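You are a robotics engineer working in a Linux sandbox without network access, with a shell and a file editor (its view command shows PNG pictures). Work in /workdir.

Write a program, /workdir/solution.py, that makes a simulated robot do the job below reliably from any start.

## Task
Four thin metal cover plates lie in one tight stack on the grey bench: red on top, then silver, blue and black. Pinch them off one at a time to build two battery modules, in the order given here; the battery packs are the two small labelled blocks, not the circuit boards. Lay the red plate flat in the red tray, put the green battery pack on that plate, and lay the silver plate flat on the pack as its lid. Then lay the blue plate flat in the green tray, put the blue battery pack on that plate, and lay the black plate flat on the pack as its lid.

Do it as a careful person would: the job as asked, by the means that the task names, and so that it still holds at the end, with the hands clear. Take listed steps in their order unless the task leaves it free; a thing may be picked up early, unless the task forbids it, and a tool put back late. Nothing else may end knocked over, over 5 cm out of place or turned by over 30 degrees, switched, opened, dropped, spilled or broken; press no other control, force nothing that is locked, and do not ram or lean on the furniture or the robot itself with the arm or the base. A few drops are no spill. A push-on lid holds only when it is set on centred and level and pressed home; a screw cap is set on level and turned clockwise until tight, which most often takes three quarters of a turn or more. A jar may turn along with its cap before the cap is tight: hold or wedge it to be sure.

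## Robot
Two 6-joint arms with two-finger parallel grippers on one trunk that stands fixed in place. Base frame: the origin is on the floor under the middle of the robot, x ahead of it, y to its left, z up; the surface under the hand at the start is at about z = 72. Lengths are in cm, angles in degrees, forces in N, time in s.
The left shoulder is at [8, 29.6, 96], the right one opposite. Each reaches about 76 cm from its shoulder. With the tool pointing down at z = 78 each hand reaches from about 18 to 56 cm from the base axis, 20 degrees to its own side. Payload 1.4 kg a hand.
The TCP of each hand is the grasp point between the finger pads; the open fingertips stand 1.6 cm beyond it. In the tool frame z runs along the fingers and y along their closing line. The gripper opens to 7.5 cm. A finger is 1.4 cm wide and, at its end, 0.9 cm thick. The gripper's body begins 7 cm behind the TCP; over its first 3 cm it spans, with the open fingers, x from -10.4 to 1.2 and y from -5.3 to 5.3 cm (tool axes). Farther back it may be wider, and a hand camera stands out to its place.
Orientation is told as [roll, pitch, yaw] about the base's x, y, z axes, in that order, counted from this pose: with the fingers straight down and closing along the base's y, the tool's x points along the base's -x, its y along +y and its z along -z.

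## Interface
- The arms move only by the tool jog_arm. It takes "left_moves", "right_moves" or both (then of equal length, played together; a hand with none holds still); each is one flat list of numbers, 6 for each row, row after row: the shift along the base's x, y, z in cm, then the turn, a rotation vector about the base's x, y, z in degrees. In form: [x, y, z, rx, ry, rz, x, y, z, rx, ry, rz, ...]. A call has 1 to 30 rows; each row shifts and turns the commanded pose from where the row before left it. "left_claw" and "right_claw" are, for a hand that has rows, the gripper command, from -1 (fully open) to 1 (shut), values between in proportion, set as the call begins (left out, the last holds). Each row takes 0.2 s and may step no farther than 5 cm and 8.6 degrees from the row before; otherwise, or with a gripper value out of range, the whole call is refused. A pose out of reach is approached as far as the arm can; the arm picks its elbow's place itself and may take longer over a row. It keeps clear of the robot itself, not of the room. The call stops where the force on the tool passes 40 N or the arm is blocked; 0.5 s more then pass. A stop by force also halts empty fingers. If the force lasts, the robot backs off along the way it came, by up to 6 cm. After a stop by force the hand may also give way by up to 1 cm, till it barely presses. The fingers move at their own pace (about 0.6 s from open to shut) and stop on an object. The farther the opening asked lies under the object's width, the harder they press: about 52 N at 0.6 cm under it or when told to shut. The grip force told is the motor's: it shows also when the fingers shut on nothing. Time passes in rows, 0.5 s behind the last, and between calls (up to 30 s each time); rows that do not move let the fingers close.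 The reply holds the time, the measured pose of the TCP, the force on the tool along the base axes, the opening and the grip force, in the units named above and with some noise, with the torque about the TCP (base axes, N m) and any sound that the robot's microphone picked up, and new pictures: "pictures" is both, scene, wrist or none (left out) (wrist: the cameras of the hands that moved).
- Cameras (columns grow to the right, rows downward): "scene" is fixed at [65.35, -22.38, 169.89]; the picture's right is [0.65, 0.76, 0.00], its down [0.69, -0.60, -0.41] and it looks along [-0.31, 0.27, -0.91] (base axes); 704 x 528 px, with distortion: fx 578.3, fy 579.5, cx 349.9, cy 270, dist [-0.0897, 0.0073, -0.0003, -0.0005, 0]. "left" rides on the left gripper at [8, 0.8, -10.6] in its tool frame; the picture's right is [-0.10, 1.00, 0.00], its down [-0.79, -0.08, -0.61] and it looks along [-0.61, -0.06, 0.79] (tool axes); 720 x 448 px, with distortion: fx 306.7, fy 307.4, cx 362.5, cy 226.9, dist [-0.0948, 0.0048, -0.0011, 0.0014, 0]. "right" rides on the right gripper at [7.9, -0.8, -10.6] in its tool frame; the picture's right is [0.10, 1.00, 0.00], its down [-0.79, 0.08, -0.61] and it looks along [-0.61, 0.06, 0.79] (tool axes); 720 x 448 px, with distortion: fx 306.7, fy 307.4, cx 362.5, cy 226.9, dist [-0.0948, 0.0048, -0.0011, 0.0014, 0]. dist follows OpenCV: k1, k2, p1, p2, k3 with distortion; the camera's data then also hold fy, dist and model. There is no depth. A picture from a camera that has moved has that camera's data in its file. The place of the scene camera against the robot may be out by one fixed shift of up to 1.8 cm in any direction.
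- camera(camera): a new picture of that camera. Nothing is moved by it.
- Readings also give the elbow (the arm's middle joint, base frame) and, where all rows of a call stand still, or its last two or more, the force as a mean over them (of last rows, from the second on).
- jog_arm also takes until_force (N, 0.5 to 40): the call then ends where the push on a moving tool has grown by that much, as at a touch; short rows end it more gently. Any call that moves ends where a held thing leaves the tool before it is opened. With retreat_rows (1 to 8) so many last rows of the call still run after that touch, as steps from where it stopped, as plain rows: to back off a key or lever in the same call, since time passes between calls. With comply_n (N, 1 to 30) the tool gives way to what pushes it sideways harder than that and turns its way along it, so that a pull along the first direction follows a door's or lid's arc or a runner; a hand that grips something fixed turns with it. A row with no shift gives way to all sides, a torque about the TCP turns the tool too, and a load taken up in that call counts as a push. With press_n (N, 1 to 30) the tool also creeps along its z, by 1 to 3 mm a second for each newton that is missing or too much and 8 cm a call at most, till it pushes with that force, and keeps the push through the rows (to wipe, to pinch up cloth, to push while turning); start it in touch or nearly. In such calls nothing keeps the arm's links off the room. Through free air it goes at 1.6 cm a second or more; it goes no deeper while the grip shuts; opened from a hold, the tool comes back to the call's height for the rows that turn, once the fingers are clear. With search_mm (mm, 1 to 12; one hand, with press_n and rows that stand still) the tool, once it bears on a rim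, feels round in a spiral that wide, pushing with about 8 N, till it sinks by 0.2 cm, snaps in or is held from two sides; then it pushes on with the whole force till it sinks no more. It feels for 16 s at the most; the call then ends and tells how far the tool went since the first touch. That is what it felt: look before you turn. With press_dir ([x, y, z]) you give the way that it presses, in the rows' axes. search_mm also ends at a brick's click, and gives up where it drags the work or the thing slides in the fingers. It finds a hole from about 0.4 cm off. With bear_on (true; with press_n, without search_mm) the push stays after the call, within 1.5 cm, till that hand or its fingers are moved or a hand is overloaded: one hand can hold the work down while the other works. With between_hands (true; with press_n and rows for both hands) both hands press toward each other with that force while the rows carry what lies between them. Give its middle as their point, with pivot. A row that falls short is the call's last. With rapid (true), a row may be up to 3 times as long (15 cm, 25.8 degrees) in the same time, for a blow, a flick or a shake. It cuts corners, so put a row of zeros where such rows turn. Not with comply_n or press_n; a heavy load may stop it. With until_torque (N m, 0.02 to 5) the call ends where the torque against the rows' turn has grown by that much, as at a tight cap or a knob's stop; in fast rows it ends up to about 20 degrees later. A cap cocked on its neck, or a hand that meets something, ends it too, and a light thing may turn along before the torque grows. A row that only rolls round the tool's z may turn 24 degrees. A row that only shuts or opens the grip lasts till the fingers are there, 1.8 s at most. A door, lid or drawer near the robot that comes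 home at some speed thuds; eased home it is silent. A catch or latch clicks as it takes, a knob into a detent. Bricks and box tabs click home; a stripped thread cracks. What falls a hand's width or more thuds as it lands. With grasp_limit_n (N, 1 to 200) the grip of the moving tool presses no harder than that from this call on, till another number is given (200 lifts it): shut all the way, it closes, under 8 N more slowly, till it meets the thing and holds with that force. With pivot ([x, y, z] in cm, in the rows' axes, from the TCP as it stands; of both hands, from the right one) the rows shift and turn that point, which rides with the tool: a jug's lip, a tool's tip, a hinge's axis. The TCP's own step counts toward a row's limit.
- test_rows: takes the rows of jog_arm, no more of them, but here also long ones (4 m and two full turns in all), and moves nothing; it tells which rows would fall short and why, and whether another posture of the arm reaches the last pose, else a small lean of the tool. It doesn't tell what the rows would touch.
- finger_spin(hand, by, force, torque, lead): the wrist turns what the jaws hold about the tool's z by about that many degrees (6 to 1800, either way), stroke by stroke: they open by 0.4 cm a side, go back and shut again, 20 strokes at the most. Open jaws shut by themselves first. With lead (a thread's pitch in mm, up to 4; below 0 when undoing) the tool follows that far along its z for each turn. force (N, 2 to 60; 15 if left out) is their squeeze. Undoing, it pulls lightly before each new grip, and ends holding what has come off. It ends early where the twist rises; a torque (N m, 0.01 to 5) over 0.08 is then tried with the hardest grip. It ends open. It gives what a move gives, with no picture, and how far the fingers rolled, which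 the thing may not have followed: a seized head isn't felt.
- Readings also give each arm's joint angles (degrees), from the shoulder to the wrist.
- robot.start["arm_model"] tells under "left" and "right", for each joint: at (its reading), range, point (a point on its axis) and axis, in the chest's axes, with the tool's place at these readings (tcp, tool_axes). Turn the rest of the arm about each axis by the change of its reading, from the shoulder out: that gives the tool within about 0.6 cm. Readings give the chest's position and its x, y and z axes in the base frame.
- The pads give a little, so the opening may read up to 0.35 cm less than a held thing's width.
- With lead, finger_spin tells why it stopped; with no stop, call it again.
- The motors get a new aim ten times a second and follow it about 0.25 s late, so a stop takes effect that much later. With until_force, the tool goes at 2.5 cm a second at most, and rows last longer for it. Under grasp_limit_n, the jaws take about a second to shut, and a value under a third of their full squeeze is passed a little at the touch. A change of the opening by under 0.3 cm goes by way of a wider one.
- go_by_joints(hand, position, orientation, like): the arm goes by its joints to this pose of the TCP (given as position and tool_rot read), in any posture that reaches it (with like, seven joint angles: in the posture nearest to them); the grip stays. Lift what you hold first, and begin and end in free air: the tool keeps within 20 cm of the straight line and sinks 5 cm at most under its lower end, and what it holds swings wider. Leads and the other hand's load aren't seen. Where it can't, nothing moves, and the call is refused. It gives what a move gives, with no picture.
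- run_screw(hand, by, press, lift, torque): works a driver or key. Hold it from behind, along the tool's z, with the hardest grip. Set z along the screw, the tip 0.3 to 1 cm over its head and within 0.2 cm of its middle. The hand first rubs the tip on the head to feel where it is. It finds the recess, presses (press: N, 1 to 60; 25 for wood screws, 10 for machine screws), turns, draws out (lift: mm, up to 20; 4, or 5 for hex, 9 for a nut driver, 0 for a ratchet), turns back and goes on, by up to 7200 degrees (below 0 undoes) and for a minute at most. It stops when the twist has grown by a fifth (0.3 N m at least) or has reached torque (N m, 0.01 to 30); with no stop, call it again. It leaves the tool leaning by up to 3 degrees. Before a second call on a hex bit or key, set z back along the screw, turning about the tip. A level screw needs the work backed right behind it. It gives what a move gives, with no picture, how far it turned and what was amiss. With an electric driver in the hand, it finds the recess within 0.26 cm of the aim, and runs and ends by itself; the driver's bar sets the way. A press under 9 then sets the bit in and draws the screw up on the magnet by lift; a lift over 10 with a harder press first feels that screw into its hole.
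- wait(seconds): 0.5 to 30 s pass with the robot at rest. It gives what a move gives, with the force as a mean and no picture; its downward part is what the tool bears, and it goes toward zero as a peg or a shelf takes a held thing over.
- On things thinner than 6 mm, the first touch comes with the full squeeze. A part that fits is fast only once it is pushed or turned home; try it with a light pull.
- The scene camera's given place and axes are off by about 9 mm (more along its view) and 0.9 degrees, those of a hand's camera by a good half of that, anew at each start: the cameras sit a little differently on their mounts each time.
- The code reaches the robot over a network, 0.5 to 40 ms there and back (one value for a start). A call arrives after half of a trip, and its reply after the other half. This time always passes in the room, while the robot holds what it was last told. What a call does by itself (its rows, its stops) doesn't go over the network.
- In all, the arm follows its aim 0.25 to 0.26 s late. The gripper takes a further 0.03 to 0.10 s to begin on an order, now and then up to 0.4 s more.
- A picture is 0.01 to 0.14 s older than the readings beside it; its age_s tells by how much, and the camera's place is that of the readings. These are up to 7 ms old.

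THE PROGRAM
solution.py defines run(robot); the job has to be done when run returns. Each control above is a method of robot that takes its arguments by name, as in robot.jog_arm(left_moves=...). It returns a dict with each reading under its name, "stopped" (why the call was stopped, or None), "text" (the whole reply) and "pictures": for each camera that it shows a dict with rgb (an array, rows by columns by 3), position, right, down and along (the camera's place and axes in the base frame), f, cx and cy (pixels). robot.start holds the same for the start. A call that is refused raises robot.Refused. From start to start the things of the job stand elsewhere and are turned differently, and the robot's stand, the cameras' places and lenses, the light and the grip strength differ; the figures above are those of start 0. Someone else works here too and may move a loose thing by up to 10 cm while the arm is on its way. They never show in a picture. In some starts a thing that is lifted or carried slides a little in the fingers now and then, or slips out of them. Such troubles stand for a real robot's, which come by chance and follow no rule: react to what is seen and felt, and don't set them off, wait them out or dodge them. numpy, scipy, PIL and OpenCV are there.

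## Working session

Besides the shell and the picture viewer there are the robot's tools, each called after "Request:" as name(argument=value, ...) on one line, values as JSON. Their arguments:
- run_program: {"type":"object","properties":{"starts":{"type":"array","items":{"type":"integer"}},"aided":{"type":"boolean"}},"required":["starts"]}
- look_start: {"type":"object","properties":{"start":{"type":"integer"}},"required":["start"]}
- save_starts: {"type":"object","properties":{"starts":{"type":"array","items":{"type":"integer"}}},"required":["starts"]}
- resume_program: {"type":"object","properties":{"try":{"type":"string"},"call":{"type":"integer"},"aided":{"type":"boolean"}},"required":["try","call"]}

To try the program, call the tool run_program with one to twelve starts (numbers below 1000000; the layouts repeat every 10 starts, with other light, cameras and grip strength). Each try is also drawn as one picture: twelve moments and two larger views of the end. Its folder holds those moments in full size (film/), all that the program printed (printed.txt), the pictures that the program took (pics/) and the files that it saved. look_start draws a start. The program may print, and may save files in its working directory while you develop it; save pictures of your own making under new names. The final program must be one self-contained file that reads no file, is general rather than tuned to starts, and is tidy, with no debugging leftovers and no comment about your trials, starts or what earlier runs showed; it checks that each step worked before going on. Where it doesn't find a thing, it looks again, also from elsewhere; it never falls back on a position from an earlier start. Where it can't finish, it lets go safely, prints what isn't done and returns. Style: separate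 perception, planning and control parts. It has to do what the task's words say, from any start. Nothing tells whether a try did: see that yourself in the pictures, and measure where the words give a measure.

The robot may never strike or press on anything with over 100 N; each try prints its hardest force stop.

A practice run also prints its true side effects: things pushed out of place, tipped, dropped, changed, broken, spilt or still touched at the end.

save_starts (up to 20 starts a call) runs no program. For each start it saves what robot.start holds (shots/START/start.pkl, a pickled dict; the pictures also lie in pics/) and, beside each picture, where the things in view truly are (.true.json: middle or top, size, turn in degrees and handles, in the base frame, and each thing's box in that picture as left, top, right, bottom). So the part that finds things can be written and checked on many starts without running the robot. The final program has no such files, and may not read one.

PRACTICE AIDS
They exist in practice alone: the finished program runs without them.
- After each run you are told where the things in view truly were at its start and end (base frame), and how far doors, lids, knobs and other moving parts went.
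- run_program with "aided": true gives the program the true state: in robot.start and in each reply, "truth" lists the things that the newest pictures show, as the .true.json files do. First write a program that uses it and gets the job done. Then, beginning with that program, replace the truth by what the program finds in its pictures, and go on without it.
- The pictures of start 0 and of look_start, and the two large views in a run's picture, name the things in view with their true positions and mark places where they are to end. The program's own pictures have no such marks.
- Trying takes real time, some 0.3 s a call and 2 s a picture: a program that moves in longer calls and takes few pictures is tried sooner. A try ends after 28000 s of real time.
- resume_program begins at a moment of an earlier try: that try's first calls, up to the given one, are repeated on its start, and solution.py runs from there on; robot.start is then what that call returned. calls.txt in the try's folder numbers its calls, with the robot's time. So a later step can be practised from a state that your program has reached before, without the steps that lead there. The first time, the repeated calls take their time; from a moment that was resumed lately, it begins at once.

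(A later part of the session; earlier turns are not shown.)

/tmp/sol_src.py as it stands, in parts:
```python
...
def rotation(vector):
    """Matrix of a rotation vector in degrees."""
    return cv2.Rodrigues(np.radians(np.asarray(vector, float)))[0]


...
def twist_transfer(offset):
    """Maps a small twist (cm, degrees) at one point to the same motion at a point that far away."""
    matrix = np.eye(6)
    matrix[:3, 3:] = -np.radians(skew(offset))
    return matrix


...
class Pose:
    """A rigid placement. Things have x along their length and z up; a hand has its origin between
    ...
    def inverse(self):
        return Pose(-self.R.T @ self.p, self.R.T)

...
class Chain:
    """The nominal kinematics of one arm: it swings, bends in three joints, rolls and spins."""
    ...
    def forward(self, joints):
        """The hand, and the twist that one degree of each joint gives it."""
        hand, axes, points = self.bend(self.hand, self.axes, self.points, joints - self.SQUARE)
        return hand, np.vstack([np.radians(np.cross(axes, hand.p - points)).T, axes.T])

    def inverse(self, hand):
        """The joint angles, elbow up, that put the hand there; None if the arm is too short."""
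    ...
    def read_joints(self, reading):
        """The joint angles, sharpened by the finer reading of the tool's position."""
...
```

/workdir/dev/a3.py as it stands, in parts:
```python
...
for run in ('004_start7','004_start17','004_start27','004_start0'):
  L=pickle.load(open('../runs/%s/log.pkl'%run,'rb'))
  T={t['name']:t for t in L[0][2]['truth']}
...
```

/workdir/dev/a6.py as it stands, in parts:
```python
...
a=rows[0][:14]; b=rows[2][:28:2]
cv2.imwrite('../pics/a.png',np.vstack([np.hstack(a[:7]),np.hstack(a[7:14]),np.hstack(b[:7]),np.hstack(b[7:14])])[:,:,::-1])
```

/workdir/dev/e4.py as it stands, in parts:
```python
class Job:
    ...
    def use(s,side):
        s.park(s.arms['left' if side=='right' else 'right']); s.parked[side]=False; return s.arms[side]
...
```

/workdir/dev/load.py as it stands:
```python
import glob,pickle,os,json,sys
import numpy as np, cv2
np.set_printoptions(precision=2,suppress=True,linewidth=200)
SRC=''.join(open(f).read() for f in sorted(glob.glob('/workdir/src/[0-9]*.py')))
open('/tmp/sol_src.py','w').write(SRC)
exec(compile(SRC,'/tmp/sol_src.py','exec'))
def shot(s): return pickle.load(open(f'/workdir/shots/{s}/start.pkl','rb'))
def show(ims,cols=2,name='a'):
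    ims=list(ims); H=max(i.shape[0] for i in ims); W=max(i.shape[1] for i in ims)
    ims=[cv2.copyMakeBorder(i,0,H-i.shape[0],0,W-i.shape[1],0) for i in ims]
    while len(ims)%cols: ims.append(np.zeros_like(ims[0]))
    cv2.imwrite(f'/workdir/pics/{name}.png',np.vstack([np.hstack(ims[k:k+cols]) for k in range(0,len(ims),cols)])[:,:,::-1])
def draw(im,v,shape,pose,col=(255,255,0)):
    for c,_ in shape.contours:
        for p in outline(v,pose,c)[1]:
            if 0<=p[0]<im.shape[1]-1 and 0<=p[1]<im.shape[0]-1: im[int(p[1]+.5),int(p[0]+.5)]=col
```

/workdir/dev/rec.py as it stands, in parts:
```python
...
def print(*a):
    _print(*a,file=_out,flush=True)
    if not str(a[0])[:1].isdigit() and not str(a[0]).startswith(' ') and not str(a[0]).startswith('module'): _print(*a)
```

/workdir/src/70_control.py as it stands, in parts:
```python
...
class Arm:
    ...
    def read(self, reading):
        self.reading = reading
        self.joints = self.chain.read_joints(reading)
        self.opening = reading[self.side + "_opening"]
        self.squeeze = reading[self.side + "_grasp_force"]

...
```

Request:
run_program(starts=[0,2,3,4,6,9], aided=true)

```text
start 0: the program ran to its end; ended at 244 s after 131 calls; force stops 0; side effects: none; picture: runs/006_start0/film.png
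truly, at the start (base frame, cm): aluminium plate middle [44.0, -27.0, 72.7], turned -90.0 degrees; red rework tray middle [46.4, 4.5, 73.2], turned 173.0 degrees; battery pack middle [43.0, 22.5, 73.1], turned -158.0 degrees; aluminium plate middle [44.0, -27.0, 72.5], turned -90.0 degrees; aluminium plate middle [44.0, -27.0, 72.3], turned -90.0 degrees; green pass tray middle [42.0, -13.0, 73.2], turned 0.0 degrees; battery pack middle [56.1, 25.4, 73.1], turned -132.0 degrees; aluminium plate middle [44.0, -27.0, 72.1], turned -90.0 degrees; flash button middle [59.2, -49.0, 77.2], slid to -0.0 (shut 0.0, open 0.4); test button middle [59.2, -44.0, 77.2], slid to -0.0 (shut 0.0, open 0.4); inspect button middle [65.0, 37.0, 78.7], slid to -0.0 (shut 0.0, open 0.4); tester lid clamp middle [67.1, -61.8, 81.7], turned to 90.0 degrees (shut 0.0, open 90.0); circuit board middle [58.0, -27.0, 72.9], turned -86.0 degrees; engrave button middle [65.0, 45.0, 78.7], slid to -0.0 (shut 0.0, open 0.4); tester lid middle [72.8, -52.0, 80.0], turned to -0.0 degrees (shut 0.0, open 100.0); hex key middle [65.5, -31.0, 72.2], turned -85.0 degrees
truly, at the end (base frame, cm): aluminium plate middle [44.6, 4.5, 72.5], turned -37.0 degrees; red rework tray middle [47.0, 5.1, 73.2], turned 173.0 degrees; battery pack middle [45.0, 4.5, 73.7], turned -128.0 degrees; aluminium plate middle [44.0, -27.0, 72.5], turned -90.0 degrees; aluminium plate middle [44.0, -27.0, 72.3], turned -90.0 degrees; green pass tray middle [42.0, -13.0, 73.2], turned 0.0 degrees; battery pack middle [56.1, 25.4, 73.1], turned -132.0 degrees; aluminium plate middle [44.0, -27.0, 72.1], turned -90.0 degrees; circuit board middle [58.0, -27.0, 72.9], turned -86.0 degrees; hex key middle [65.5, -31.0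, 72.2], turned -85.0 degrees; test button middle [59.2, -44.0, 77.2], slid to -0.0 (shut 0.0, open 0.4); flash button middle [59.2, -49.0, 77.2], slid to -0.0 (shut 0.0, open 0.4); engrave button middle [65.0, 45.0, 78.7], slid to -0.0 (shut 0.0, open 0.4); main switch middle [65.0, 55.0, 79.1], turned to 0.0 degrees (shut 0.0, open 90.0); inspect button middle [65.0, 37.0, 78.7], slid to -0.0 (shut 0.0, open 0.4); sprung pin bed middle [73.0, -52.0, 76.8], slid to -0.0 (shut 0.0, open 0.1)
truly, parts that move: flash button slides from 0 (shut) to 4 (open) mm: -0 at the start, -0 to -0 on the way, -0 at the end; test button slides from 0 (shut) to 4 (open) mm: -0 at the start, -0 to -0 on the way, -0 at the end; inspect button slides from 0 (shut) to 4 (open) mm: -0 at the start, -0 to -0 on the way, -0 at the end; tester lid clamp turns from 0 (shut) to 90 (open) degrees: 90 at the start, 90 to 90 on the way, 90 at the end; engrave button slides from 0 (shut) to 4 (open) mm: -0 at the start, -0 to -0 on the way, -0 at the end; tester lid turns from 0 (shut) to 100 (open) degrees: -0 at the start, -0 to -0 on the way, -0 at the end; main switch turns from 0 (shut) to 90 (open) degrees: 0 at the start, 0 to 0 on the way, 0 at the end; kitchen scale tare button slides from 0 (shut) to 2 (open) mm: -0 at the start, -0 to -0 on the way, -0 at the end
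SETBACK the right hand does not settle

start 2: the program ran to its end; ended at 253 s after 135 calls; force stops 0; side effects: none; picture: runs/006_start2/film.png
truly, at the start (base frame, cm): aluminium plate middle [49.0, -27.0, 72.7], turned -90.0 degrees; red rework tray middle [42.8, 13.1, 73.2], turned 45.0 degrees; battery pack middle [42.9, 29.4, 73.1], turned 86.0 degrees; aluminium plate middle [49.0, -27.0, 72.5], turned -90.0 degrees; aluminium plate middle [49.0, -27.0, 72.3], turned -90.0 degrees; green pass tray middle [47.0, -13.0, 73.2], turned 0.0 degrees; battery pack middle [65.0, 20.9, 73.1], turned -110.0 degrees; aluminium plate middle [49.0, -27.0, 72.1], turned -90.0 degrees; circuit board middle [63.0, -27.0, 72.9], turned -86.0 degrees; inspect button middle [70.0, 37.0, 78.7], slid to -0.0 (shut 0.0, open 0.4)
truly, at the end (base frame, cm): aluminium plate middle [40.9, 10.8, 72.5], turned -134.0 degrees; red rework tray middle [43.1, 12.8, 73.2], turned 46.0 degrees; battery pack middle [40.9, 10.8, 73.7], turned 137.0 degrees; aluminium plate middle [49.0, -26.6, 72.5], turned -83.0 degrees; aluminium plate middle [48.8, -27.0, 72.3], turned -91.0 degrees; green pass tray middle [47.0, -13.0, 73.2], turned 0.0 degrees; battery pack middle [65.0, 20.9, 73.1], turned -110.0 degrees; aluminium plate middle [48.8, -27.0, 72.1], turned -90.0 degrees; circuit board middle [63.0, -27.0, 72.9], turned -86.0 degrees; hex key middle [70.5, -31.0, 72.2], turned -85.0 degrees; test button middle [64.2, -44.0, 77.2], slid to -0.0 (shut 0.0, open 0.4); flash button middle [64.2, -49.0, 77.2], slid to -0.0 (shut 0.0, open 0.4); tester lid middle [77.8, -52.0, 80.0], turned to -0.0 degrees (shut 0.0, open 100.0); engrave button middle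 [70.0, 45.0, 78.7], slid to -0.0 (shut 0.0, open 0.4); main switch middle [70.0, 55.0, 79.1], turned to 0.0 degrees (shut 0.0, open 90.0); inspect button middle [70.0, 37.0, 78.7], slid to -0.0 (shut 0.0, open 0.4)
truly, parts that move: inspect button slides from 0 (shut) to 4 (open) mm: -0 at the start, -0 to -0 on the way, -0 at the end; engrave button slides from 0 (shut) to 4 (open) mm: -0 at the start, -0 to -0 on the way, -0 at the end; main switch turns from 0 (shut) to 90 (open) degrees: 0 at the start, 0 to 0 on the way, 0 at the end; flash button slides from 0 (shut) to 4 (open) mm: -0 at the start, -0 to -0 on the way, -0 at the end; test button slides from 0 (shut) to 4 (open) mm: -0 at the start, -0 to -0 on the way, -0 at the end; reset button slides from 0 (shut) to 4 (open) mm: -0 at the start, -0 to -0 on the way, -0 at the end; kitchen scale tare button slides from 0 (shut) to 2 (open) mm: -0 at the start, -0 to -0 on the way, -0 at the end; tester lid turns from 0 (shut) to 100 (open) degrees: -0 at the start, -0 to -0 on the way, -0 at the end
SETBACK the right hand does not settle

start 3: the program ran to its end; ended at 317 s after 169 calls; force stops 0; side effects: none; picture: runs/006_start3/film.png
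truly, at the start (base frame, cm): aluminium plate middle [44.0, -22.0, 72.7], turned -90.0 degrees; red rework tray middle [32.7, 10.6, 73.2], turned 174.0 degrees; battery pack middle [29.0, 31.6, 73.1], turned 121.0 degrees; aluminium plate middle [44.0, -22.0, 72.5], turned -90.0 degrees; aluminium plate middle [44.0, -22.0, 72.3], turned -90.0 degrees; green pass tray middle [41.4, -6.1, 73.2], turned -178.0 degrees; battery pack middle [57.9, 16.7, 73.1], turned -116.0 degrees; aluminium plate middle [44.0, -22.0, 72.1], turned -90.0 degrees
truly, at the end (base frame, cm): aluminium plate middle [31.0, 10.2, 72.5], turned 175.0 degrees; red rework tray middle [32.6, 9.9, 73.2], turned 175.0 degrees; battery pack middle [30.8, 10.3, 73.7], turned 86.0 degrees; aluminium plate middle [31.9, 10.3, 74.9], turned 176.0 degrees; aluminium plate middle [42.8, -22.0, 72.3], turned -90.0 degrees; green pass tray middle [41.4, -6.1, 73.2], turned -178.0 degrees; battery pack middle [57.9, 16.7, 73.1], turned -116.0 degrees; aluminium plate middle [44.0, -22.0, 72.1], turned -90.0 degrees; circuit board middle [58.0, -22.0, 72.9], turned -86.0 degrees; hex key middle [65.5, -26.0, 72.2], turned -85.0 degrees; test button middle [59.2, -39.0, 77.2], slid to -0.0 (shut 0.0, open 0.4); flash button middle [59.2, -44.0, 77.2], slid to -0.0 (shut 0.0, open 0.4); engrave button middle [65.0, 50.0, 78.7], slid to -0.0 (shut 0.0, open 0.4); inspect button middle [65.0, 42.0, 78.7], slid to -0.0 (shut 0.0, open 0.4); tester lid middle [72.8, -47.0, 80.0], turned to -0.0 degrees (shut 0.0, open 100.0); sprung pin bed middle [73.0, -47.0, 76.8], slid to -0.0 (shut 0.0, open 0.1)
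truly, parts that move: engrave button slides from 0 (shut) to 4 (open) mm: -0 at the start, -0 to -0 on the way, -0 at the end; main switch turns from 0 (shut) to 90 (open) degrees: 0 at the start, 0 to 0 on the way, 0 at the end; flash button slides from 0 (shut) to 4 (open) mm: -0 at the start, -0 to -0 on the way, -0 at the end; test button slides from 0 (shut) to 4 (open) mm: -0 at the start, -0 to -0 on the way, -0 at the end; tester lid clamp turns from 0 (shut) to 90 (open) degrees: 90 at the start, 90 to 90 on the way, 90 at the end; tester lid turns from 0 (shut) to 100 (open) degrees: -0 at the start, -0 to -0 on the way, -0 at the end; inspect button slides from 0 (shut) to 4 (open) mm: -0 at the start, -0 to -0 on the way, -0 at the end; kitchen scale tare button slides from 0 (shut) to 2 (open) mm: -0 at the start, -0 to -0 on the way, -0 at the end
SETBACK the right arm stopped: stopped in row 1 (right hand): the held thing left the tool; the commanded pose is now the measured one

start 4: the program ran to its end; ended at 475 s after 262 calls; force stops 0; side effects: plate is still touched; plate doesn't lie flat; picture: runs/006_start4/film.png
truly, at the start (base frame, cm): aluminium plate middle [44.0, -27.0, 72.7], turned -90.0 degrees; red rework tray middle [36.7, 6.7, 73.2], turned 98.0 degrees; battery pack middle [45.4, 34.8, 73.1], turned -132.0 degrees; aluminium plate middle [44.0, -27.0, 72.5], turned -90.0 degrees; aluminium plate middle [44.0, -27.0, 72.3], turned -90.0 degrees; green pass tray middle [42.0, -13.0, 73.2], turned 0.0 degrees; battery pack middle [52.5, 16.1, 73.1], turned 24.0 degrees; aluminium plate middle [44.0, -27.0, 72.1], turned -90.0 degrees; flash button middle [59.2, -49.0, 77.2], slid to -0.0 (shut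 0.0, open 0.4); test button middle [59.2, -44.0, 77.2], slid to -0.0 (shut 0.0, open 0.4); tester lid clamp middle [67.1, -61.8, 81.7], turned to 90.0 degrees (shut 0.0, open 90.0); circuit board middle [58.0, -27.0, 72.9], turned -86.0 degrees; inspect button middle [65.0, 37.0, 78.7], slid to -0.0 (shut 0.0, open 0.4); tester lid middle [72.8, -52.0, 80.0], turned to -0.0 degrees (shut 0.0, open 100.0); hex key middle [65.5, -31.0, 72.2], turned -85.0 degrees; sprung pin bed middle [73.0, -52.0, 76.8], slid to -0.0 (shut 0.0, open 0.1)
truly, at the end (base frame, cm): aluminium plate middle [37.0, 7.1, 72.5], turned -83.0 degrees; red rework tray middle [37.7, 6.8, 73.2], turned 98.0 degrees; battery pack middle [37.1, 7.1, 73.7], turned -173.0 degrees; aluminium plate middle [37.3, 7.4, 74.9], turned -83.0 degrees; aluminium plate middle [45.5, -26.3, 72.5], turned -106.0 degrees; green pass tray middle [42.8, -13.0, 73.2], turned 0.0 degrees; battery pack middle [61.4, 12.5, 73.1], turned 38.0 degrees; aluminium plate middle [44.8, -27.1, 72.1], turned -89.0 degrees; circuit board middle [58.0, -27.0, 72.9], turned -86.0 degrees; hex key middle [65.5, -31.0, 72.2], turned -85.0 degrees; engrave button middle [65.0, 45.0, 78.7], slid to -0.0 (shut 0.0, open 0.4); main switch middle [65.0, 55.0, 79.1], turned to 0.0 degrees (shut 0.0, open 90.0); sprung pin bed middle [73.0, -52.0, 76.8], slid to -0.0 (shut 0.0, open 0.1); inspect button middle [65.0, 37.0, 78.7], slid to -0.0 (shut 0.0, open 0.4); tester lid middle [72.8, -52.0, 80.0], turned to -0.0 degrees (shut 0.0, open 100.0)
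truly, parts that move: flash button slides from 0 (shut) to 4 (open) mm: -0 at the start, -0 to -0 on the way, -0 at the end; test button slides from 0 (shut) to 4 (open) mm: -0 at the start, -0 to -0 on the way, -0 at the end; tester lid clamp turns from 0 (shut) to 90 (open) degrees: 90 at the start, 90 to 90 on the way, 90 at the end; inspect button slides from 0 (shut) to 4 (open) mm: -0 at the start, -0 to -0 on the way, -0 at the end; tester lid turns from 0 (shut) to 100 (open) degrees: -0 at the start, -0 to -0 on the way, -0 at the end; sprung pin bed slides from 0 (shut) to 1 (open) mm: -0 at the start, -0 to -0 on the way, -0 at the end; engrave button slides from 0 (shut) to 4 (open) mm: -0 at the start, -0 to -0 on the way, -0 at the end; main switch turns from 0 (shut) to 90 (open) degrees: 0 at the start, 0 to 0 on the way, 0 at the end
SETBACK the right hand does not settle

start 6: the program ran to its end; ended at 116 s after 59 calls; force stops 0; side effects: none; picture: runs/006_start6/film.png
truly, at the start (base frame, cm): aluminium plate middle [44.0, -27.0, 72.7], turned -90.0 degrees; red rework tray middle [43.3, 8.1, 73.2], turned 19.0 degrees; battery pack middle [33.9, 29.2, 73.1], turned 44.0 degrees; aluminium plate middle [44.0, -27.0, 72.5], turned -90.0 degrees; aluminium plate middle [44.0, -27.0, 72.3], turned -90.0 degrees; green pass tray middle [47.2, -12.3, 73.2], turned -4.0 degrees; battery pack middle [60.3, 13.8, 73.1], turned -31.0 degrees; aluminium plate middle [44.0, -27.0, 72.1], turned -90.0 degrees; inspect button middle [65.0, 37.0, 78.7], slid to -0.0 (shut 0.0, open 0.4); test button middle [59.2, -44.0, 77.2], slid to -0.0 (shut 0.0, open 0.4); flash button middle [59.2, -49.0, 77.2], slid to -0.0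 (shut 0.0, open 0.4); engrave button middle [65.0, 45.0, 78.7], slid to -0.0 (shut 0.0, open 0.4)
truly, at the end (base frame, cm): aluminium plate middle [44.0, -27.0, 72.7], turned -90.0 degrees; red rework tray middle [43.3, 8.1, 73.2], turned 19.0 degrees; battery pack middle [33.9, 29.2, 73.1], turned 44.0 degrees; aluminium plate middle [44.0, -27.0, 72.5], turned -90.0 degrees; aluminium plate middle [44.0, -27.0, 72.3], turned -90.0 degrees; green pass tray middle [47.2, -12.3, 73.2], turned -4.0 degrees; battery pack middle [60.3, 13.8, 73.1], turned -31.0 degrees; aluminium plate middle [44.0, -27.0, 72.1], turned -90.0 degrees; circuit board middle [58.0, -27.0, 72.9], turned -86.0 degrees; hex key middle [65.5, -31.0, 72.2], turned -85.0 degrees; test button middle [59.2, -44.0, 77.2], slid to -0.0 (shut 0.0, open 0.4); flash button middle [59.2, -49.0, 77.2], slid to -0.0 (shut 0.0, open 0.4); sprung pin bed middle [73.0, -52.0, 76.8], slid to -0.0 (shut 0.0, open 0.1); tester lid middle [72.8, -52.0, 80.0], turned to -0.0 degrees (shut 0.0, open 100.0); engrave button middle [65.0, 45.0, 78.7], slid to -0.0 (shut 0.0, open 0.4); main switch middle [65.0, 55.0, 79.1], turned to 0.0 degrees (shut 0.0, open 90.0)
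truly, parts that move: inspect button slides from 0 (shut) to 4 (open) mm: -0 at the start, -0 to -0 on the way, -0 at the end; test button slides from 0 (shut) to 4 (open) mm: -0 at the start, -0 to -0 on the way, -0 at the end; flash button slides from 0 (shut) to 4 (open) mm: -0 at the start, -0 to -0 on the way, -0 at the end; engrave button slides from 0 (shut) to 4 (open) mm: -0 at the start, -0 to -0 on the way, -0 at the end; main switch turns from 0 (shut) to 90 (open) degrees: 0 at the start, 0 to 0 on the way, 0 at the end; tester lid clamp turns from 0 (shut) to 90 (open) degrees: 90 at the start, 90 to 90 on the way, 90 at the end; kitchen scale tare button slides from 0 (shut) to 2 (open) mm: -0 at the start, -0 to -0 on the way, -0 at the end; tester lid turns from 0 (shut) to 100 (open) degrees: -0 at the start, -0 to -0 on the way, -0 at the end
SETBACK the right hand does not settle

start 9: the program ran to its end; ended at 114 s after 57 calls; force stops 0; side effects: none; picture: runs/006_start9/film.png
truly, at the start (base frame, cm): aluminium plate middle [44.0, -27.0, 72.7], turned -90.0 degrees; red rework tray middle [35.9, 5.1, 73.2], turned -179.0 degrees; battery pack middle [39.3, 19.9, 73.1], turned 152.0 degrees; aluminium plate middle [44.0, -27.0, 72.5], turned -90.0 degrees; aluminium plate middle [44.0, -27.0, 72.3], turned -90.0 degrees; green pass tray middle [36.6, -12.0, 73.2], turned 15.0 degrees; battery pack middle [62.1, 17.0, 73.1], turned 180.0 degrees; aluminium plate middle [44.0, -27.0, 72.1], turned -90.0 degrees; circuit board middle [58.0, -27.0, 72.9], turned -86.0 degrees; test button middle [59.2, -44.0, 77.2], slid to -0.0 (shut 0.0, open 0.4); hex key middle [65.5, -31.0, 72.2], turned -85.0 degrees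; flash button middle [59.2, -49.0, 77.2], slid to -0.0 (shut 0.0, open 0.4)
truly, at the end (base frame, cm): aluminium plate middle [44.1, -27.0, 72.7], turned -90.0 degrees; red rework tray middle [35.9, 5.1, 73.2], turned -179.0 degrees; battery pack middle [39.3, 19.9, 73.1], turned 152.0 degrees; aluminium plate middle [44.0, -27.0, 72.5], turned -90.0 degrees; aluminium plate middle [44.0, -27.0, 72.3], turned -90.0 degrees; green pass tray middle [36.6, -12.0, 73.2], turned 15.0 degrees; battery pack middle [62.1, 17.0, 73.1], turned 180.0 degrees; aluminium plate middle [44.0, -27.0, 72.1], turned -90.0 degrees; circuit board middle [58.0, -27.0, 72.9], turned -86.0 degrees; hex key middle [65.5, -31.0, 72.2], turned -85.0 degrees; test button middle [59.2, -44.0, 77.2], slid to -0.0 (shut 0.0, open 0.4); flash button middle [59.2, -49.0, 77.2], slid to -0.0 (shut 0.0, open 0.4); tester lid middle [72.8, -52.0, 80.0], turned to -0.0 degrees (shut 0.0, open 100.0); engrave button middle [65.0, 45.0, 78.7], slid to -0.0 (shut 0.0, open 0.4); main switch middle [65.0, 55.0, 79.1], turned to 0.0 degrees (shut 0.0, open 90.0); inspect button middle [65.0, 37.0, 78.7], slid to -0.0 (shut 0.0, open 0.4)
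truly, parts that move: test button slides from 0 (shut) to 4 (open) mm: -0 at the start, -0 to -0 on the way, -0 at the end; flash button slides from 0 (shut) to 4 (open) mm: -0 at the start, -0 to -0 on the way, -0 at the end; engrave button slides from 0 (shut) to 4 (open) mm: -0 at the start, -0 to -0 on the way, -0 at the end; main switch turns from 0 (shut) to 90 (open) degrees: 0 at the start, 0 to 0 on the way, 0 at the end; inspect button slides from 0 (shut) to 4 (open) mm: -0 at the start, -0 to -0 on the way, -0 at the end; tester lid clamp turns from 0 (shut) to 90 (open) degrees: 90 at the start, 90 to 90 on the way, 90 at the end; tester lid turns from 0 (shut) to 100 (open) degrees: -0 at the start, -0 to -0 on the way, -0 at the end; kitchen scale tare button slides from 0 (shut) to 2 (open) mm: -0 at the start, -0 to -0 on the way, -0 at the end
SETBACK the right hand does not settle
```

```bash
cd /workdir; grep -v "look .* cal\|scene" runs/006_start4/out.txt | cut -c1-220; cat > dev/c1.py <<'E'
from load import *
def trace(run,a,b,side='right'):
    R=pickle.load(open(f'/workdir/runs/{run}/rec.pkl','rb')); st=R['start']; ch=Chain(st,side); cmd=ch.forward(ch.read_joints(st))[0]@Chain.TOOL_IN_HAND
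    for n,(name,k,o) in enumerate(R['log'],1):
        if side+'_moves' not in k: continue
        rows=np.reshape(k[side+'_moves'],(-1,6))
        for r in rows: cmd=Pose(cmd.p+r[:3],rotation(r[3:])@cmd.R)
        q=ch.read_joints(o); aim=ch.inverse(cmd@Chain.TOOL_IN_HAND.inverse); h=ch.forward(q)[0]
        if o['stopped']: cmd=h@Chain.TOOL_IN_HAND
        if a<=n<=b: print(n,len(rows),'p',h.p,'q',q,'lag',aim-q,'F',o[side+'_contact_force'],o[side+'_opening'])
if __name__=='__main__': trace(sys.argv[1],int(sys.argv[2]),int(sys.argv[3]),*sys.argv[4:])
E
cd dev; python c1.py 006_start6 30 59
```

```text
  errors [-0.34  0.2   1.43  0.74 -0.63 -1.34  0.06 -0.21 -0.16  0.74  0.36  0.21  0.3  -0.36  0.49  0.18  0.33  0.2  -0.06 -0.06 -0.09] lag [-0.03  0.12 -0.32  0.13 -0.01 -0.06] [0.26 0.84 0.61 0.5  0.14 0.12]
  errors [ 0.22 -0.11  1.2   1.58  0.14 -2.38 -0.06 -0.37 -0.23  0.91  0.39  0.27 -0.61 -0.23  0.33  0.06 -0.23 -0.48  0.28 -0.12 -0.15] lag [ 0.02 -0.16  0.12 -0.13 -0.02  0.11] [0.3  0.58 0.05 0.12 0.23 0.16]
module [0.  0.  0.4 0.  0.  0. ] 0.2s
29 t64 look right pick6 ['red plate True 1.00 1.00']
 grip red plate right cost 0.0 [ 0.   -0.    0.07  0.    0.    0.  ] [ 10.55  34.14 103.18  39.78  89.26 -75.95]
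31 t67 look right pick2 ['red plate True 1.00 1.00']
  touch [0.01 0.03] roll 0.13 landings 6 [-0.1   0.04 -0.01  0.01  0.16  0.  ] closed [-0.09  0.02  0.03 -0.03  0.16  0.05] 4.9 16.5
  lift [ 0.04  0.    0.01  0.1  -0.29 -0.03] 4.9 16.5
    held 0.71 1.00 [ 0.07  0.1   0.09 -0.46  0.91 -0.32]
57 t111 look right lifted []
    held 0.71 1.00 [ 0.07  0.1   0.09 -0.46  0.93 -0.41]
59 t113 look right rest []
    held 0.71 1.00 [0.1  0.13 0.07 0.5  0.55 0.17]
61 t119 look right target ['red tray True 0.36 1.00']
    held 0.71 1.00 [ 0.17  0.14 -0.01 -0.19  0.48 -0.14]
63 t122 look right over []
  set red plate [-0.15 -0.06 -0.12 -0.47  0.27  0.13] 4.9 16.1 [ 54.94  66.84  54.69  55.67  88.79 -40.61]
71 t135 look right placed3 ['red plate True 0.95 1.00']
73 t138 look right placed7 ['red plate True 1.00 1.00']
  result [ 0.07 -0.06 -0.   -0.01 -0.01 -0.94]
80 t154 look left pick6 ['green pack True 1.00 0.83']
 grip green pack left cost 0.0 [ -0.    0.    0.7  -0.   -0.  180. ] [ -2.93  42.55  88.71  46.69  90.22 -44.3 ]
82 t156 look left pick2 ['green pack True 1.00 0.80']
  closed [-0.01  0.09  0.07  0.04 -0.13 -0.13] 3.71 33.7
  lift [-0.03 -0.01 -0.17 -0.15  0.11  0.03] 3.71 33.2
    held 0.62 0.91 [-0.08  0.05 -0.02  0.38  2.87 -0.26]
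87 t164 look left lifted []
    held 0.62 0.83 [-0.25 -0.02  0.2  -0.25  3.6  -0.73]
89 t169 look left target ['red plate True 0.87 1.00']
    held 0.63 0.88 [-0.18  0.15  0.09  0.26  1.94 -0.17]
91 t172 look left over []
  set green pack [-0.04 -0.1  -0.41 -0.27  0.28  0.1 ] 3.71 33.8 [ 41.83  46.1   95.02  36.49  89.78 -40.21]
100 t186 look left placed3 ['green pack True 1.00 0.79']
102 t189 look left placed7 ['green pack True 1.00 0.83']
  result [-0.07  0.07 -0.01  0.    0.04  0.01]
107 t203 look right pick6 []
 grip silver plate right cost 0.2 [0.   0.   0.06 0.   0.   0.  ] [ 10.68  34.8  102.89  39.96  89.12 -76.19]
109 t205 look right pick2 []
  touch [-0.06 -0.08] roll -0.18 landings 2 [ 0.01 -0.01  0.02  0.05 -0.08  0.01] closed [ 0.1   0.02  0.02  0.02 -0.33 -0.01] 4.94 16.2
  lift [-0.02 -0.05  0.04  0.01 -0.01 -0.1 ] 4.94 16.4
128 t237 look right lifted []
130 t239 look right rest ['blue plate False 1.00 0.10']
132 t245 look right target ['green pack True 0.99 0.90']
134 t248 look right over []
  set silver plate [ 0.18  0.34 -0.04  0.76 -0.49 -0.07] 4.94 16.4 [ 54.63  65.69  51.05  58.44  89.27 -39.73]
142 t261 look right placed3 []
144 t263 look right placed7 []
  result [ 0.  0.  0.  0.  0. -0.]
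module [-2.   1.   0.4  0.   0.  90. ] 1.7s
150 t281 look right pick6 ['blue plate False 0.97 0.11']
 grip blue plate right cost 0.0 [0.   0.   0.06 0.   0.   0.  ] [ 10.72  34.2  103.11  39.86  89.18 -76.01]
152 t283 look right pick2 ['blue plate False 0.96 0.10']
  touch [-0.11 -0.32] roll -1.90 landings 8 [ 0.08 -0.03  0.01 -0.36 -0.18  0.18] closed [ 0.36 -0.08  0.2  -0.65 -0.64  0.1 ] 4.72 0.2
  lift [ 0.04 -0.07 -0.05 -0.   -0.19 -0.1 ] 4.7 0.1
183 t334 look right lifted []
185 t337 look right rest []
187 t340 look right target ['green tray True 0.47 0.99']
189 t343 look right over []
  set blue plate [ 0.07 -0.04 -0.1   0.01 -0.19  0.05] 4.72 0.5 [ 34.49  43.8  101.48  29.66  91.12 -52.89]
197 t356 look right placed3 ['blue plate False ']
199 t359 look right placed7 ['blue plate False ']
  result [0. 0. 0. 0. 0. 0.]
205 t374 look left pick6 ['blue pack False 0.86 0.12']
 grip blue pack left cost 1.2 [ -0.23   0.     0.7   25.05  -0.   178.25] [ 16.11  50.57  73.4   44.11  77.78 -48.37]
207 t376 look left pick2 ['blue pack False ']
  closed [ 0.05  0.03  0.09 -0.07  0.02  0.11] 3.31 0.1
  lift [-0.2   0.07 -0.45  0.12  0.51  0.07] 3.31 0.1
212 t384 look left lifted []
214 t391 look left target ['blue plate False ']
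216 t393 look left over []
  set blue pack [-0.14  0.11 -0.94  0.2   0.19 -0.02] 3.3 0.0 [ 51.8   69.33  48.66  46.96  80.12 -35.9 ]
227 t412 look left placed3 ['blue pack False ']
229 t414 look left placed7 ['blue pack False ']
  result [0. 0. 0. 0. 0. 0.]
235 t431 look right pick6 []
 grip black plate right cost 0.0 [0.   0.   0.06 0.   0.   0.  ] [ 10.75  34.42 102.36  39.66  89.45 -76.2 ]
237 t433 look right pick2 []
SETBACK the right hand does not settle
30 7 p [ 44.17 -27.09  75.83] q [ 11.49  38.64 102.35  38.63  91.29 -79.96] lag [-0.07  0.72  0.44 -0.39  0.56 -0.2 ] F [0.4, 0.7, 1.8] 6.18
32 6 p [ 42.84 -27.16  74.08] q [ 12.    39.15 106.69  34.04  91.72 -79.25] lag [ 0.17  0.55  0.48 -0.41  0.18  0.11] F [0.1, -0.7, 1.9] 6.18
33 7 p [ 42.75 -27.36  73.28] q [ 11.72  40.28 107.    32.82  91.7  -79.49] lag [-0.04  0.51  0.41 -0.62  0.16 -0.29] F [0.5, 0.2, 1.5] 6.18
34 5 p [ 42.82 -27.26  73.11] q [ 11.85  40.56 107.    32.43  91.7  -79.68] lag [ 0.2   0.61  0.12 -0.66  0.17  0.06] F [-1.1, -0.4, 0.8] 6.18
35 5 p [ 42.84 -27.34  72.88] q [ 11.76  40.81 107.22  31.8   91.76 -79.68] lag [ 0.1   0.74  0.09 -0.46  0.11  0.33] F [2.7, -0.3, 2.6] 6.19
36 5 p [ 42.83 -27.26  72.88] q [ 11.9   40.85 107.17  31.84  91.79 -79.6 ] lag [ 0.1   1.08 -0.3  -0.93  0.06  0.25] F [-4.2, -1.2, 3.1] 6.19
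37 6 p [ 42.86 -27.33  72.84] q [ 11.77  40.9  107.19  31.7   91.77 -79.62] lag [ 0.02  1.42 -0.09 -1.22  0.06  0.2 ] F [-3.6, 0.0, 4.7] 6.19
38 5 p [ 42.94 -27.31  73.68] q [ 11.79  39.55 107.16  32.79  91.81 -79.67] lag [-0.   -0.78 -0.35  0.4   0.08 -0.  ] F [3.5, 1.4, -3.6] 6.19
39 7 p [ 45.02 -27.21  73.61] q [ 11.34  43.34 100.12  36.45  91.87 -79.98] lag [-0.34  0.83 -0.86  0.61 -0.04 -0.48] F [-3.3, 0.6, 1.7] 6.19
40 8 p [ 45.41 -27.36  72.95] q [ 11.01  44.65  99.51  35.5   91.85 -80.5 ] lag [-0.15  0.83 -0.6  -0.38 -0.04 -0.14] F [-2.8, -0.4, 1.3] 6.19
41 5 p [ 45.38 -27.24  72.9 ] q [ 11.21  44.71  99.54  35.44  91.89 -80.4 ] lag [ 0.11  1.13  0.48 -0.72 -0.08  0.32] F [-2.6, -0.9, 3.4] 6.19
42 6 p [ 45.4 -27.4  72.9] q [ 10.99  44.69  99.59  35.37  91.9  -80.42] lag [-0.    1.51  0.48 -1.05 -0.1   0.34] F [-1.4, 1.3, 5.7] 6.19
43 5 p [ 45.48 -27.36  73.8 ] q [ 11.04  43.46  99.34  36.7   91.95 -80.48] lag [-0.12 -0.66 -0.65  0.53  0.07 -0.09] F [-1.7, 0.0, -1.6] 6.19
44 5 p [ 44.1  -27.42  73.34] q [ 11.34  42.12 103.28  34.49  91.91 -80.29] lag [ 0.3  -0.65 -0.03  0.18 -0.16  0.52] F [3.7, 0.2, -1.2] 6.19
45 7 p [ 44.21 -27.34  72.78] q [ 11.42  43.17 102.96  33.83  91.92 -80.29] lag [ 0.32  0.81 -0.72  0.05 -0.17  0.52] F [-1.8, -1.0, 2.4] 6.19
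46 4 p [ 44.14 -27.38  73.61] q [ 11.36  41.9  102.9   35.17  91.88 -80.02] lag [ 0.21 -0.4  -0.52  0.42 -0.14  0.25] F [1.6, 0.5, -2.2] 6.19
47 8 p [ 43.87 -27.4   72.52] q [ 11.4   43.33 103.44  33.59  91.88 -79.99] lag [ 0.29  0.7  -0.33  0.23 -0.13  0.33] F [-2.0, -1.0, 0.8] 6.19
48 5 p [ 44.08 -27.33  73.41] q [ 11.45  42.29 102.77  35.18  91.89 -80.03] lag [ 0.15 -0.62 -0.67  0.3  -0.14  0.29] F [-0.1, -0.3, -2.5] 6.19
49 7 p [ 44.06 -27.4   72.86] q [ 11.36  43.11 102.86  34.35  91.9  -80.02] lag [ 0.14  0.77 -0.03 -0.4  -0.15  0.35] F [-1.0, -0.7, 2.4] 6.19
50 4 p [ 44.2  -27.32  73.37] q [ 11.44  42.39 102.68  34.97  91.91 -80.03] lag [ 0.26 -0.83 -0.13  0.22 -0.16  0.36] F [2.2, 0.4, -2.2] 6.19
51 7 p [ 44.35 -27.28  72.67] q [ 11.45  43.32 102.98  33.29  91.89 -80.04] lag [ 0.07  0.56 -0.15  0.22 -0.15  0.37] F [1.2, 0.0, 1.5] 6.19
52 5 p [ 44.52 -27.3   73.66] q [ 11.36  41.8  102.91  34.4   91.87 -80.08] lag [ 0.13 -0.46 -0.61  0.89 -0.12  0.42] F [2.0, 0.6, -1.8] 6.19
53 9 p [ 44.04 -27.28  72.85] q [ 11.47  42.96 103.14  34.03  91.74 -79.96] lag [ 0.23  0.88 -0.26  0.    0.01  0.3 ] F [-0.8, -0.3, 1.1] 6.19
54 4 p [ 43.96 -27.36  73.45] q [ 11.41  42.27 102.69  35.59  91.83 -79.94] lag [ 0.05 -0.6  -0.46  0.1  -0.05  0.12] F [0.9, -0.3, -2.9] 6.19
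55 7 p [ 43.95 -27.37  72.66] q [ 11.39  43.43 102.84  34.32  91.81 -79.94] lag [ 0.19  0.56  0.09 -0.6  -0.07  0.06] F [3.5, 0.5, -0.9] 6.19
56 5 p [ 44.08 -27.28  73.47] q [ 11.49  42.15 102.85  35.15  91.8  -79.95] lag [ 0.15 -0.63 -0.16 -0.06 -0.05  0.08] F [1.1, 0.4, -1.1] 6.19
57 7 p [ 44.21 -27.34  72.8 ] q [ 11.34  43.08 103.04  33.72  91.77 -79.98] lag [ 0.07  0.71 -0.11 -0.44 -0.02  0.14] F [-1.6, -0.2, 1.8] 6.19
58 4 p [ 44.32 -27.22  73.47] q [ 11.5   42.13 102.83  34.62  91.8  -79.91] lag [ 0.23 -0.59 -0.43  0.34 -0.03  0.13] F [1.3, -0.4, -2.1] 6.19
59 8 p [ 44.33 -27.32  72.73] q [ 11.37  43.09 103.23  33.11  91.82 -79.97] lag [ 0.01  0.77 -0.3   0.3  -0.07  0.01] F [0.5, 0.3, 2.1] 6.19
```

```bash
cd /workdir/dev; cat > c2.py <<'E'
from load import *
import matplotlib; matplotlib.use('Agg'); import matplotlib.pyplot as plt
def data(run,side):
    R=pickle.load(open(f'{run}/rec.pkl','rb')); st=R['start']; ch=Chain(st,side); q0=ch.read_joints(st); cmd=ch.forward(q0)[0]@Chain.TOOL_IN_HAND; a0=q0; out=[]
    for n,(name,k,o) in enumerate(R['log'],1):
        if side+'_moves' not in k: continue
        A=[a0]
        for r in np.reshape(k[side+'_moves'],(-1,6)):
            cmd=Pose(cmd.p+r[:3],rotation(r[3:])@cmd.R); A.append(ch.inverse(cmd@Chain.TOOL_IN_HAND.inverse))
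        q=ch.read_joints(o)
        if o['stopped']: break
        out.append((n,np.array(A),q0,q,ch.forward(q)[0].p[2])); q0=q; a0=A[-1]
    return out
fig,ax=plt.subplots(2,6,figsize=(19,8))
for r,run in enumerate(('006_start4','006_start3')):
    D=data('../runs/'+run,'right')
    for j in range(6):
        x=np.array([d[1][-1][j]-d[2][j] for d in D]); y=np.array([d[1][-1][j]-d[3][j] for d in D])
        ax[r,j].scatter(np.clip(x,-4,4),y,s=8); ax[r,j].grid(); ax[r,j].set_ylim(-1.5,1.5); ax[r,j].set_title(f'{run} J{j}')
plt.tight_layout(); plt.savefig('../pics/a.png',dpi=80)
E
python c2.py
```

```text
Traceback (most recent call last):
  File "/workdir/dev/c2.py", line 2, in <module>
    import matplotlib; matplotlib.use('Agg'); import matplotlib.pyplot as plt
    ^^^^^^^^^^^^^^^^^
ModuleNotFoundError: No module named 'matplotlib'
```

View /workdir/pics/a.png

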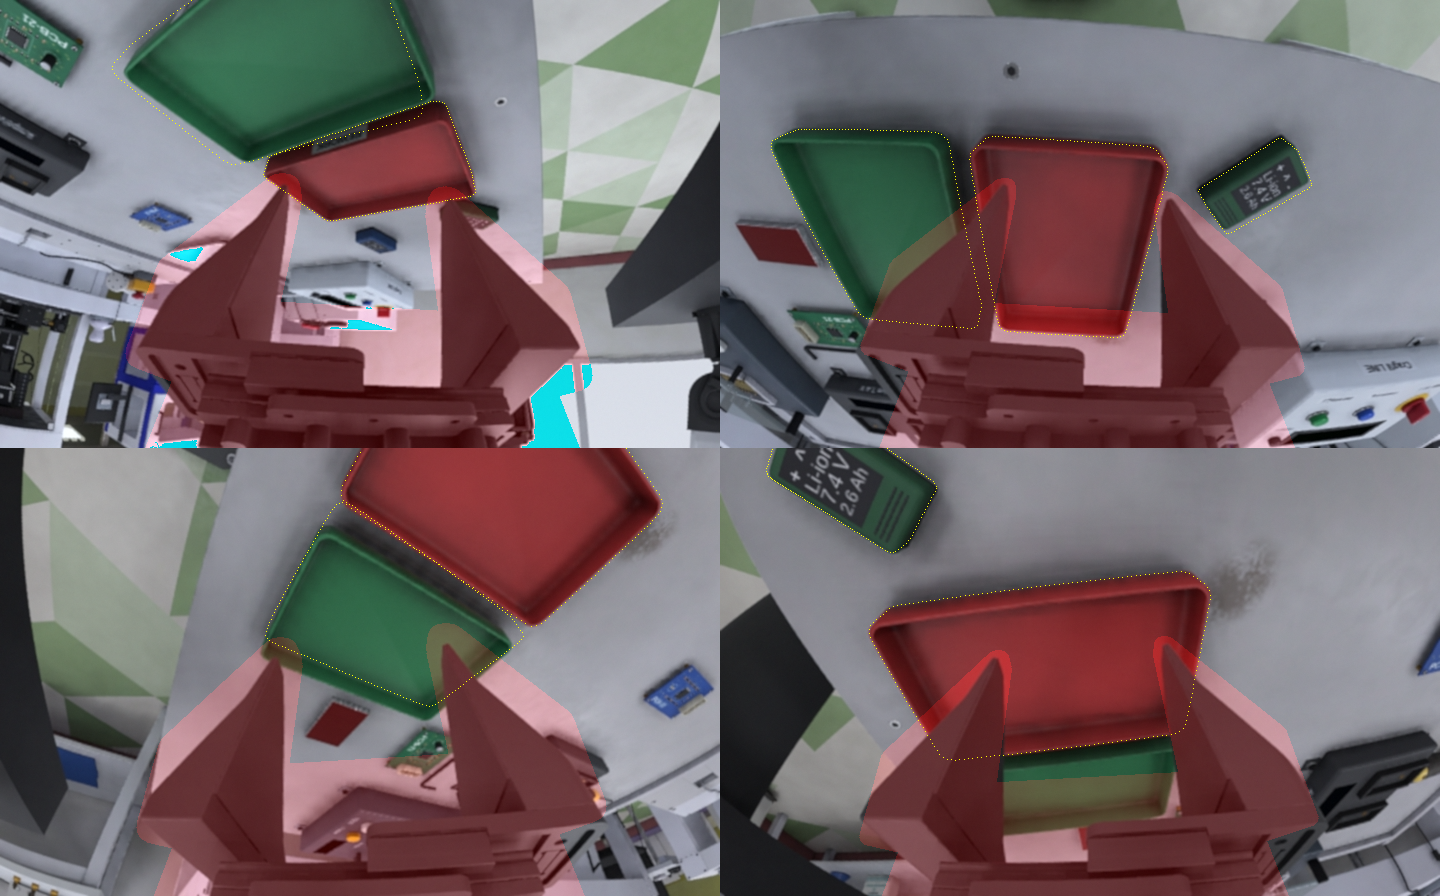

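```bash
cd /workdir/dev; python - <<'E'
s=open('c2.py').read()
s=s.replace("import matplotlib; matplotlib.use('Agg'); import matplotlib.pyplot as plt\n","")
s=s[:s.index('fig,ax')]+'''def scatter(x,y,xr,yr,title,W=230,H=260):
    im=np.full((H,W,3),255,np.uint8); X=lambda v:int((v/xr+1)/2*(W-1)); Y=lambda v:int((1-v/yr)/2*(H-1))
    for g in np.arange(-int(xr),int(xr)+1): cv2.line(im,(X(g),0),(X(g),H),(0,0,0) if g==0 else (220,)*3)
    for g in np.arange(-3,3.1,.5): cv2.line(im,(0,Y(g)),(W,Y(g)),(0,0,0) if g==0 else (220,)*3)
    for a,b in zip(x,y): cv2.circle(im,(X(np.clip(a,-xr*.95,xr*.95)),Y(b)),2,(200,0,0),-1)
    cv2.putText(im,title,(3,14),0,.45,(0,0,200)); return im
if __name__=='__main__':
  ims=[]
  for r,run in enumerate(sys.argv[1:]):
    D=data('../runs/'+run,'right')
    for j in range(6):
        x=np.array([d[1][-1][j]-d[2][j] for d in D]); y=np.array([d[1][-1][j]-d[3][j] for d in D])
        ims.append(scatter(x,y,4,1.5,f'{run} J{j}'))
  show(ims,6)
'''
open('c2.py','w').write(s)
E
python c2.py 006_start4 006_start3
```

```text
(no output)
```

View /workdir/pics/a.png

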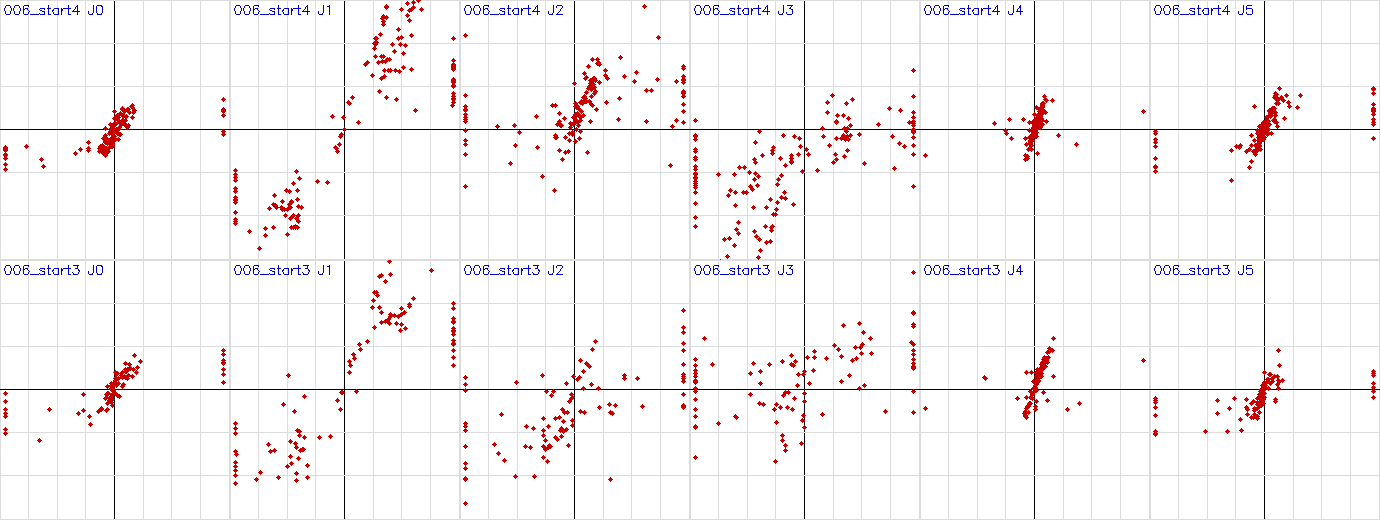

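```bash
cd /workdir/dev; cat > c3.py <<'E'
from c2 import *
ims=[]
for run in sys.argv[1:]:
    D=data('../runs/'+run,'right'); R=pickle.load(open(f'../runs/{run}/rec.pkl','rb')); ch=Chain(R['start'],'right'); T=[];Lg=[]
    for n,A,q0,q,z in D:
        o=R['log'][n-1][2]; h,J=ch.forward(q); J=twist_transfer(h.R[:,2]*1.6)@J
        T.append(-(J[:3].T@o['right_contact_force']/100*57.3+J[3:].T@o['right_wrist_torque'])); Lg.append(A[-1]-q)
    T=np.array(T);Lg=np.array(Lg)
    for j in range(6):
        k=np.polyfit(Lg[:,j],T[:,j],1); print(j,k,np.std(T[:,j]-np.polyval(k,Lg[:,j])).round(3),T[:,j].std().round(3))
        ims.append(scatter(Lg[:,j],T[:,j],2,[1,3,2,1,.5,.3][j],f'J{j}'))
show(ims,6)
print(R['log'][40][2]['text'])
E
python c3.py 006_start4 006_start3
```

```text
0 [0.68 0.06] 0.215 0.244
1 [0.59 0.04] 0.531 0.75
2 [ 0.83 -0.3 ] 0.734 0.788
3 [0.39 0.07] 0.586 0.618
4 [ 0.02 -0.02] 0.129 0.129
5 [ 0.09 -0.02] 0.09 0.092
0 [0.54 0.05] 0.242 0.266
1 [ 0.48 -0.06] 0.716 0.805
2 [1.01 0.23] 0.948 1.055
3 [ 0.05 -0.05] 0.775 0.775
4 [-0.17 -0.  ] 0.134 0.138
5 [0.35 0.03] 0.122 0.138
time_s: 87.7
left_position: [30.18, 48.44, 92.13]
left_tool_rot: [0.7, -4.5, 30.2]
left_contact_force: [0.2, 0.5, -0.9]
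left_wrist_torque: [-0.02, -0.02, 0.06]
left_opening: 7.51
left_grasp_force: 0.0
left_joint angles: [-36.3, 13.5, 0.0, 102.2, 59.7, 90.2, -6.2]
left_elbow: [12.45, 34.81, 121.83]
right_position: [45.56, -22.34, 75.21]
right_tool_rot: [2.6, 2.5, 90.8]
right_contact_force: [-0.8, 0.4, -1.9]
right_wrist_torque: [-0.01, -0.02, 0.01]
right_opening: 6.22
right_grasp_force: 0.2
right_joint angles: [17.6, 48.9, 0.0, 89.5, 44.8, 91.7, -73.1]
right_elbow: [26.74, -23.42, 113.26]
right joints allow a turn about the tool's z of: [200.0, -40.0]
chest position: [-0.01, -0.01, 96.02]
chest axes: [[1.0, 0.0, 0.0], [0.0, 1.0, 0.0], [0.0, 0.0, 1.0]]
```

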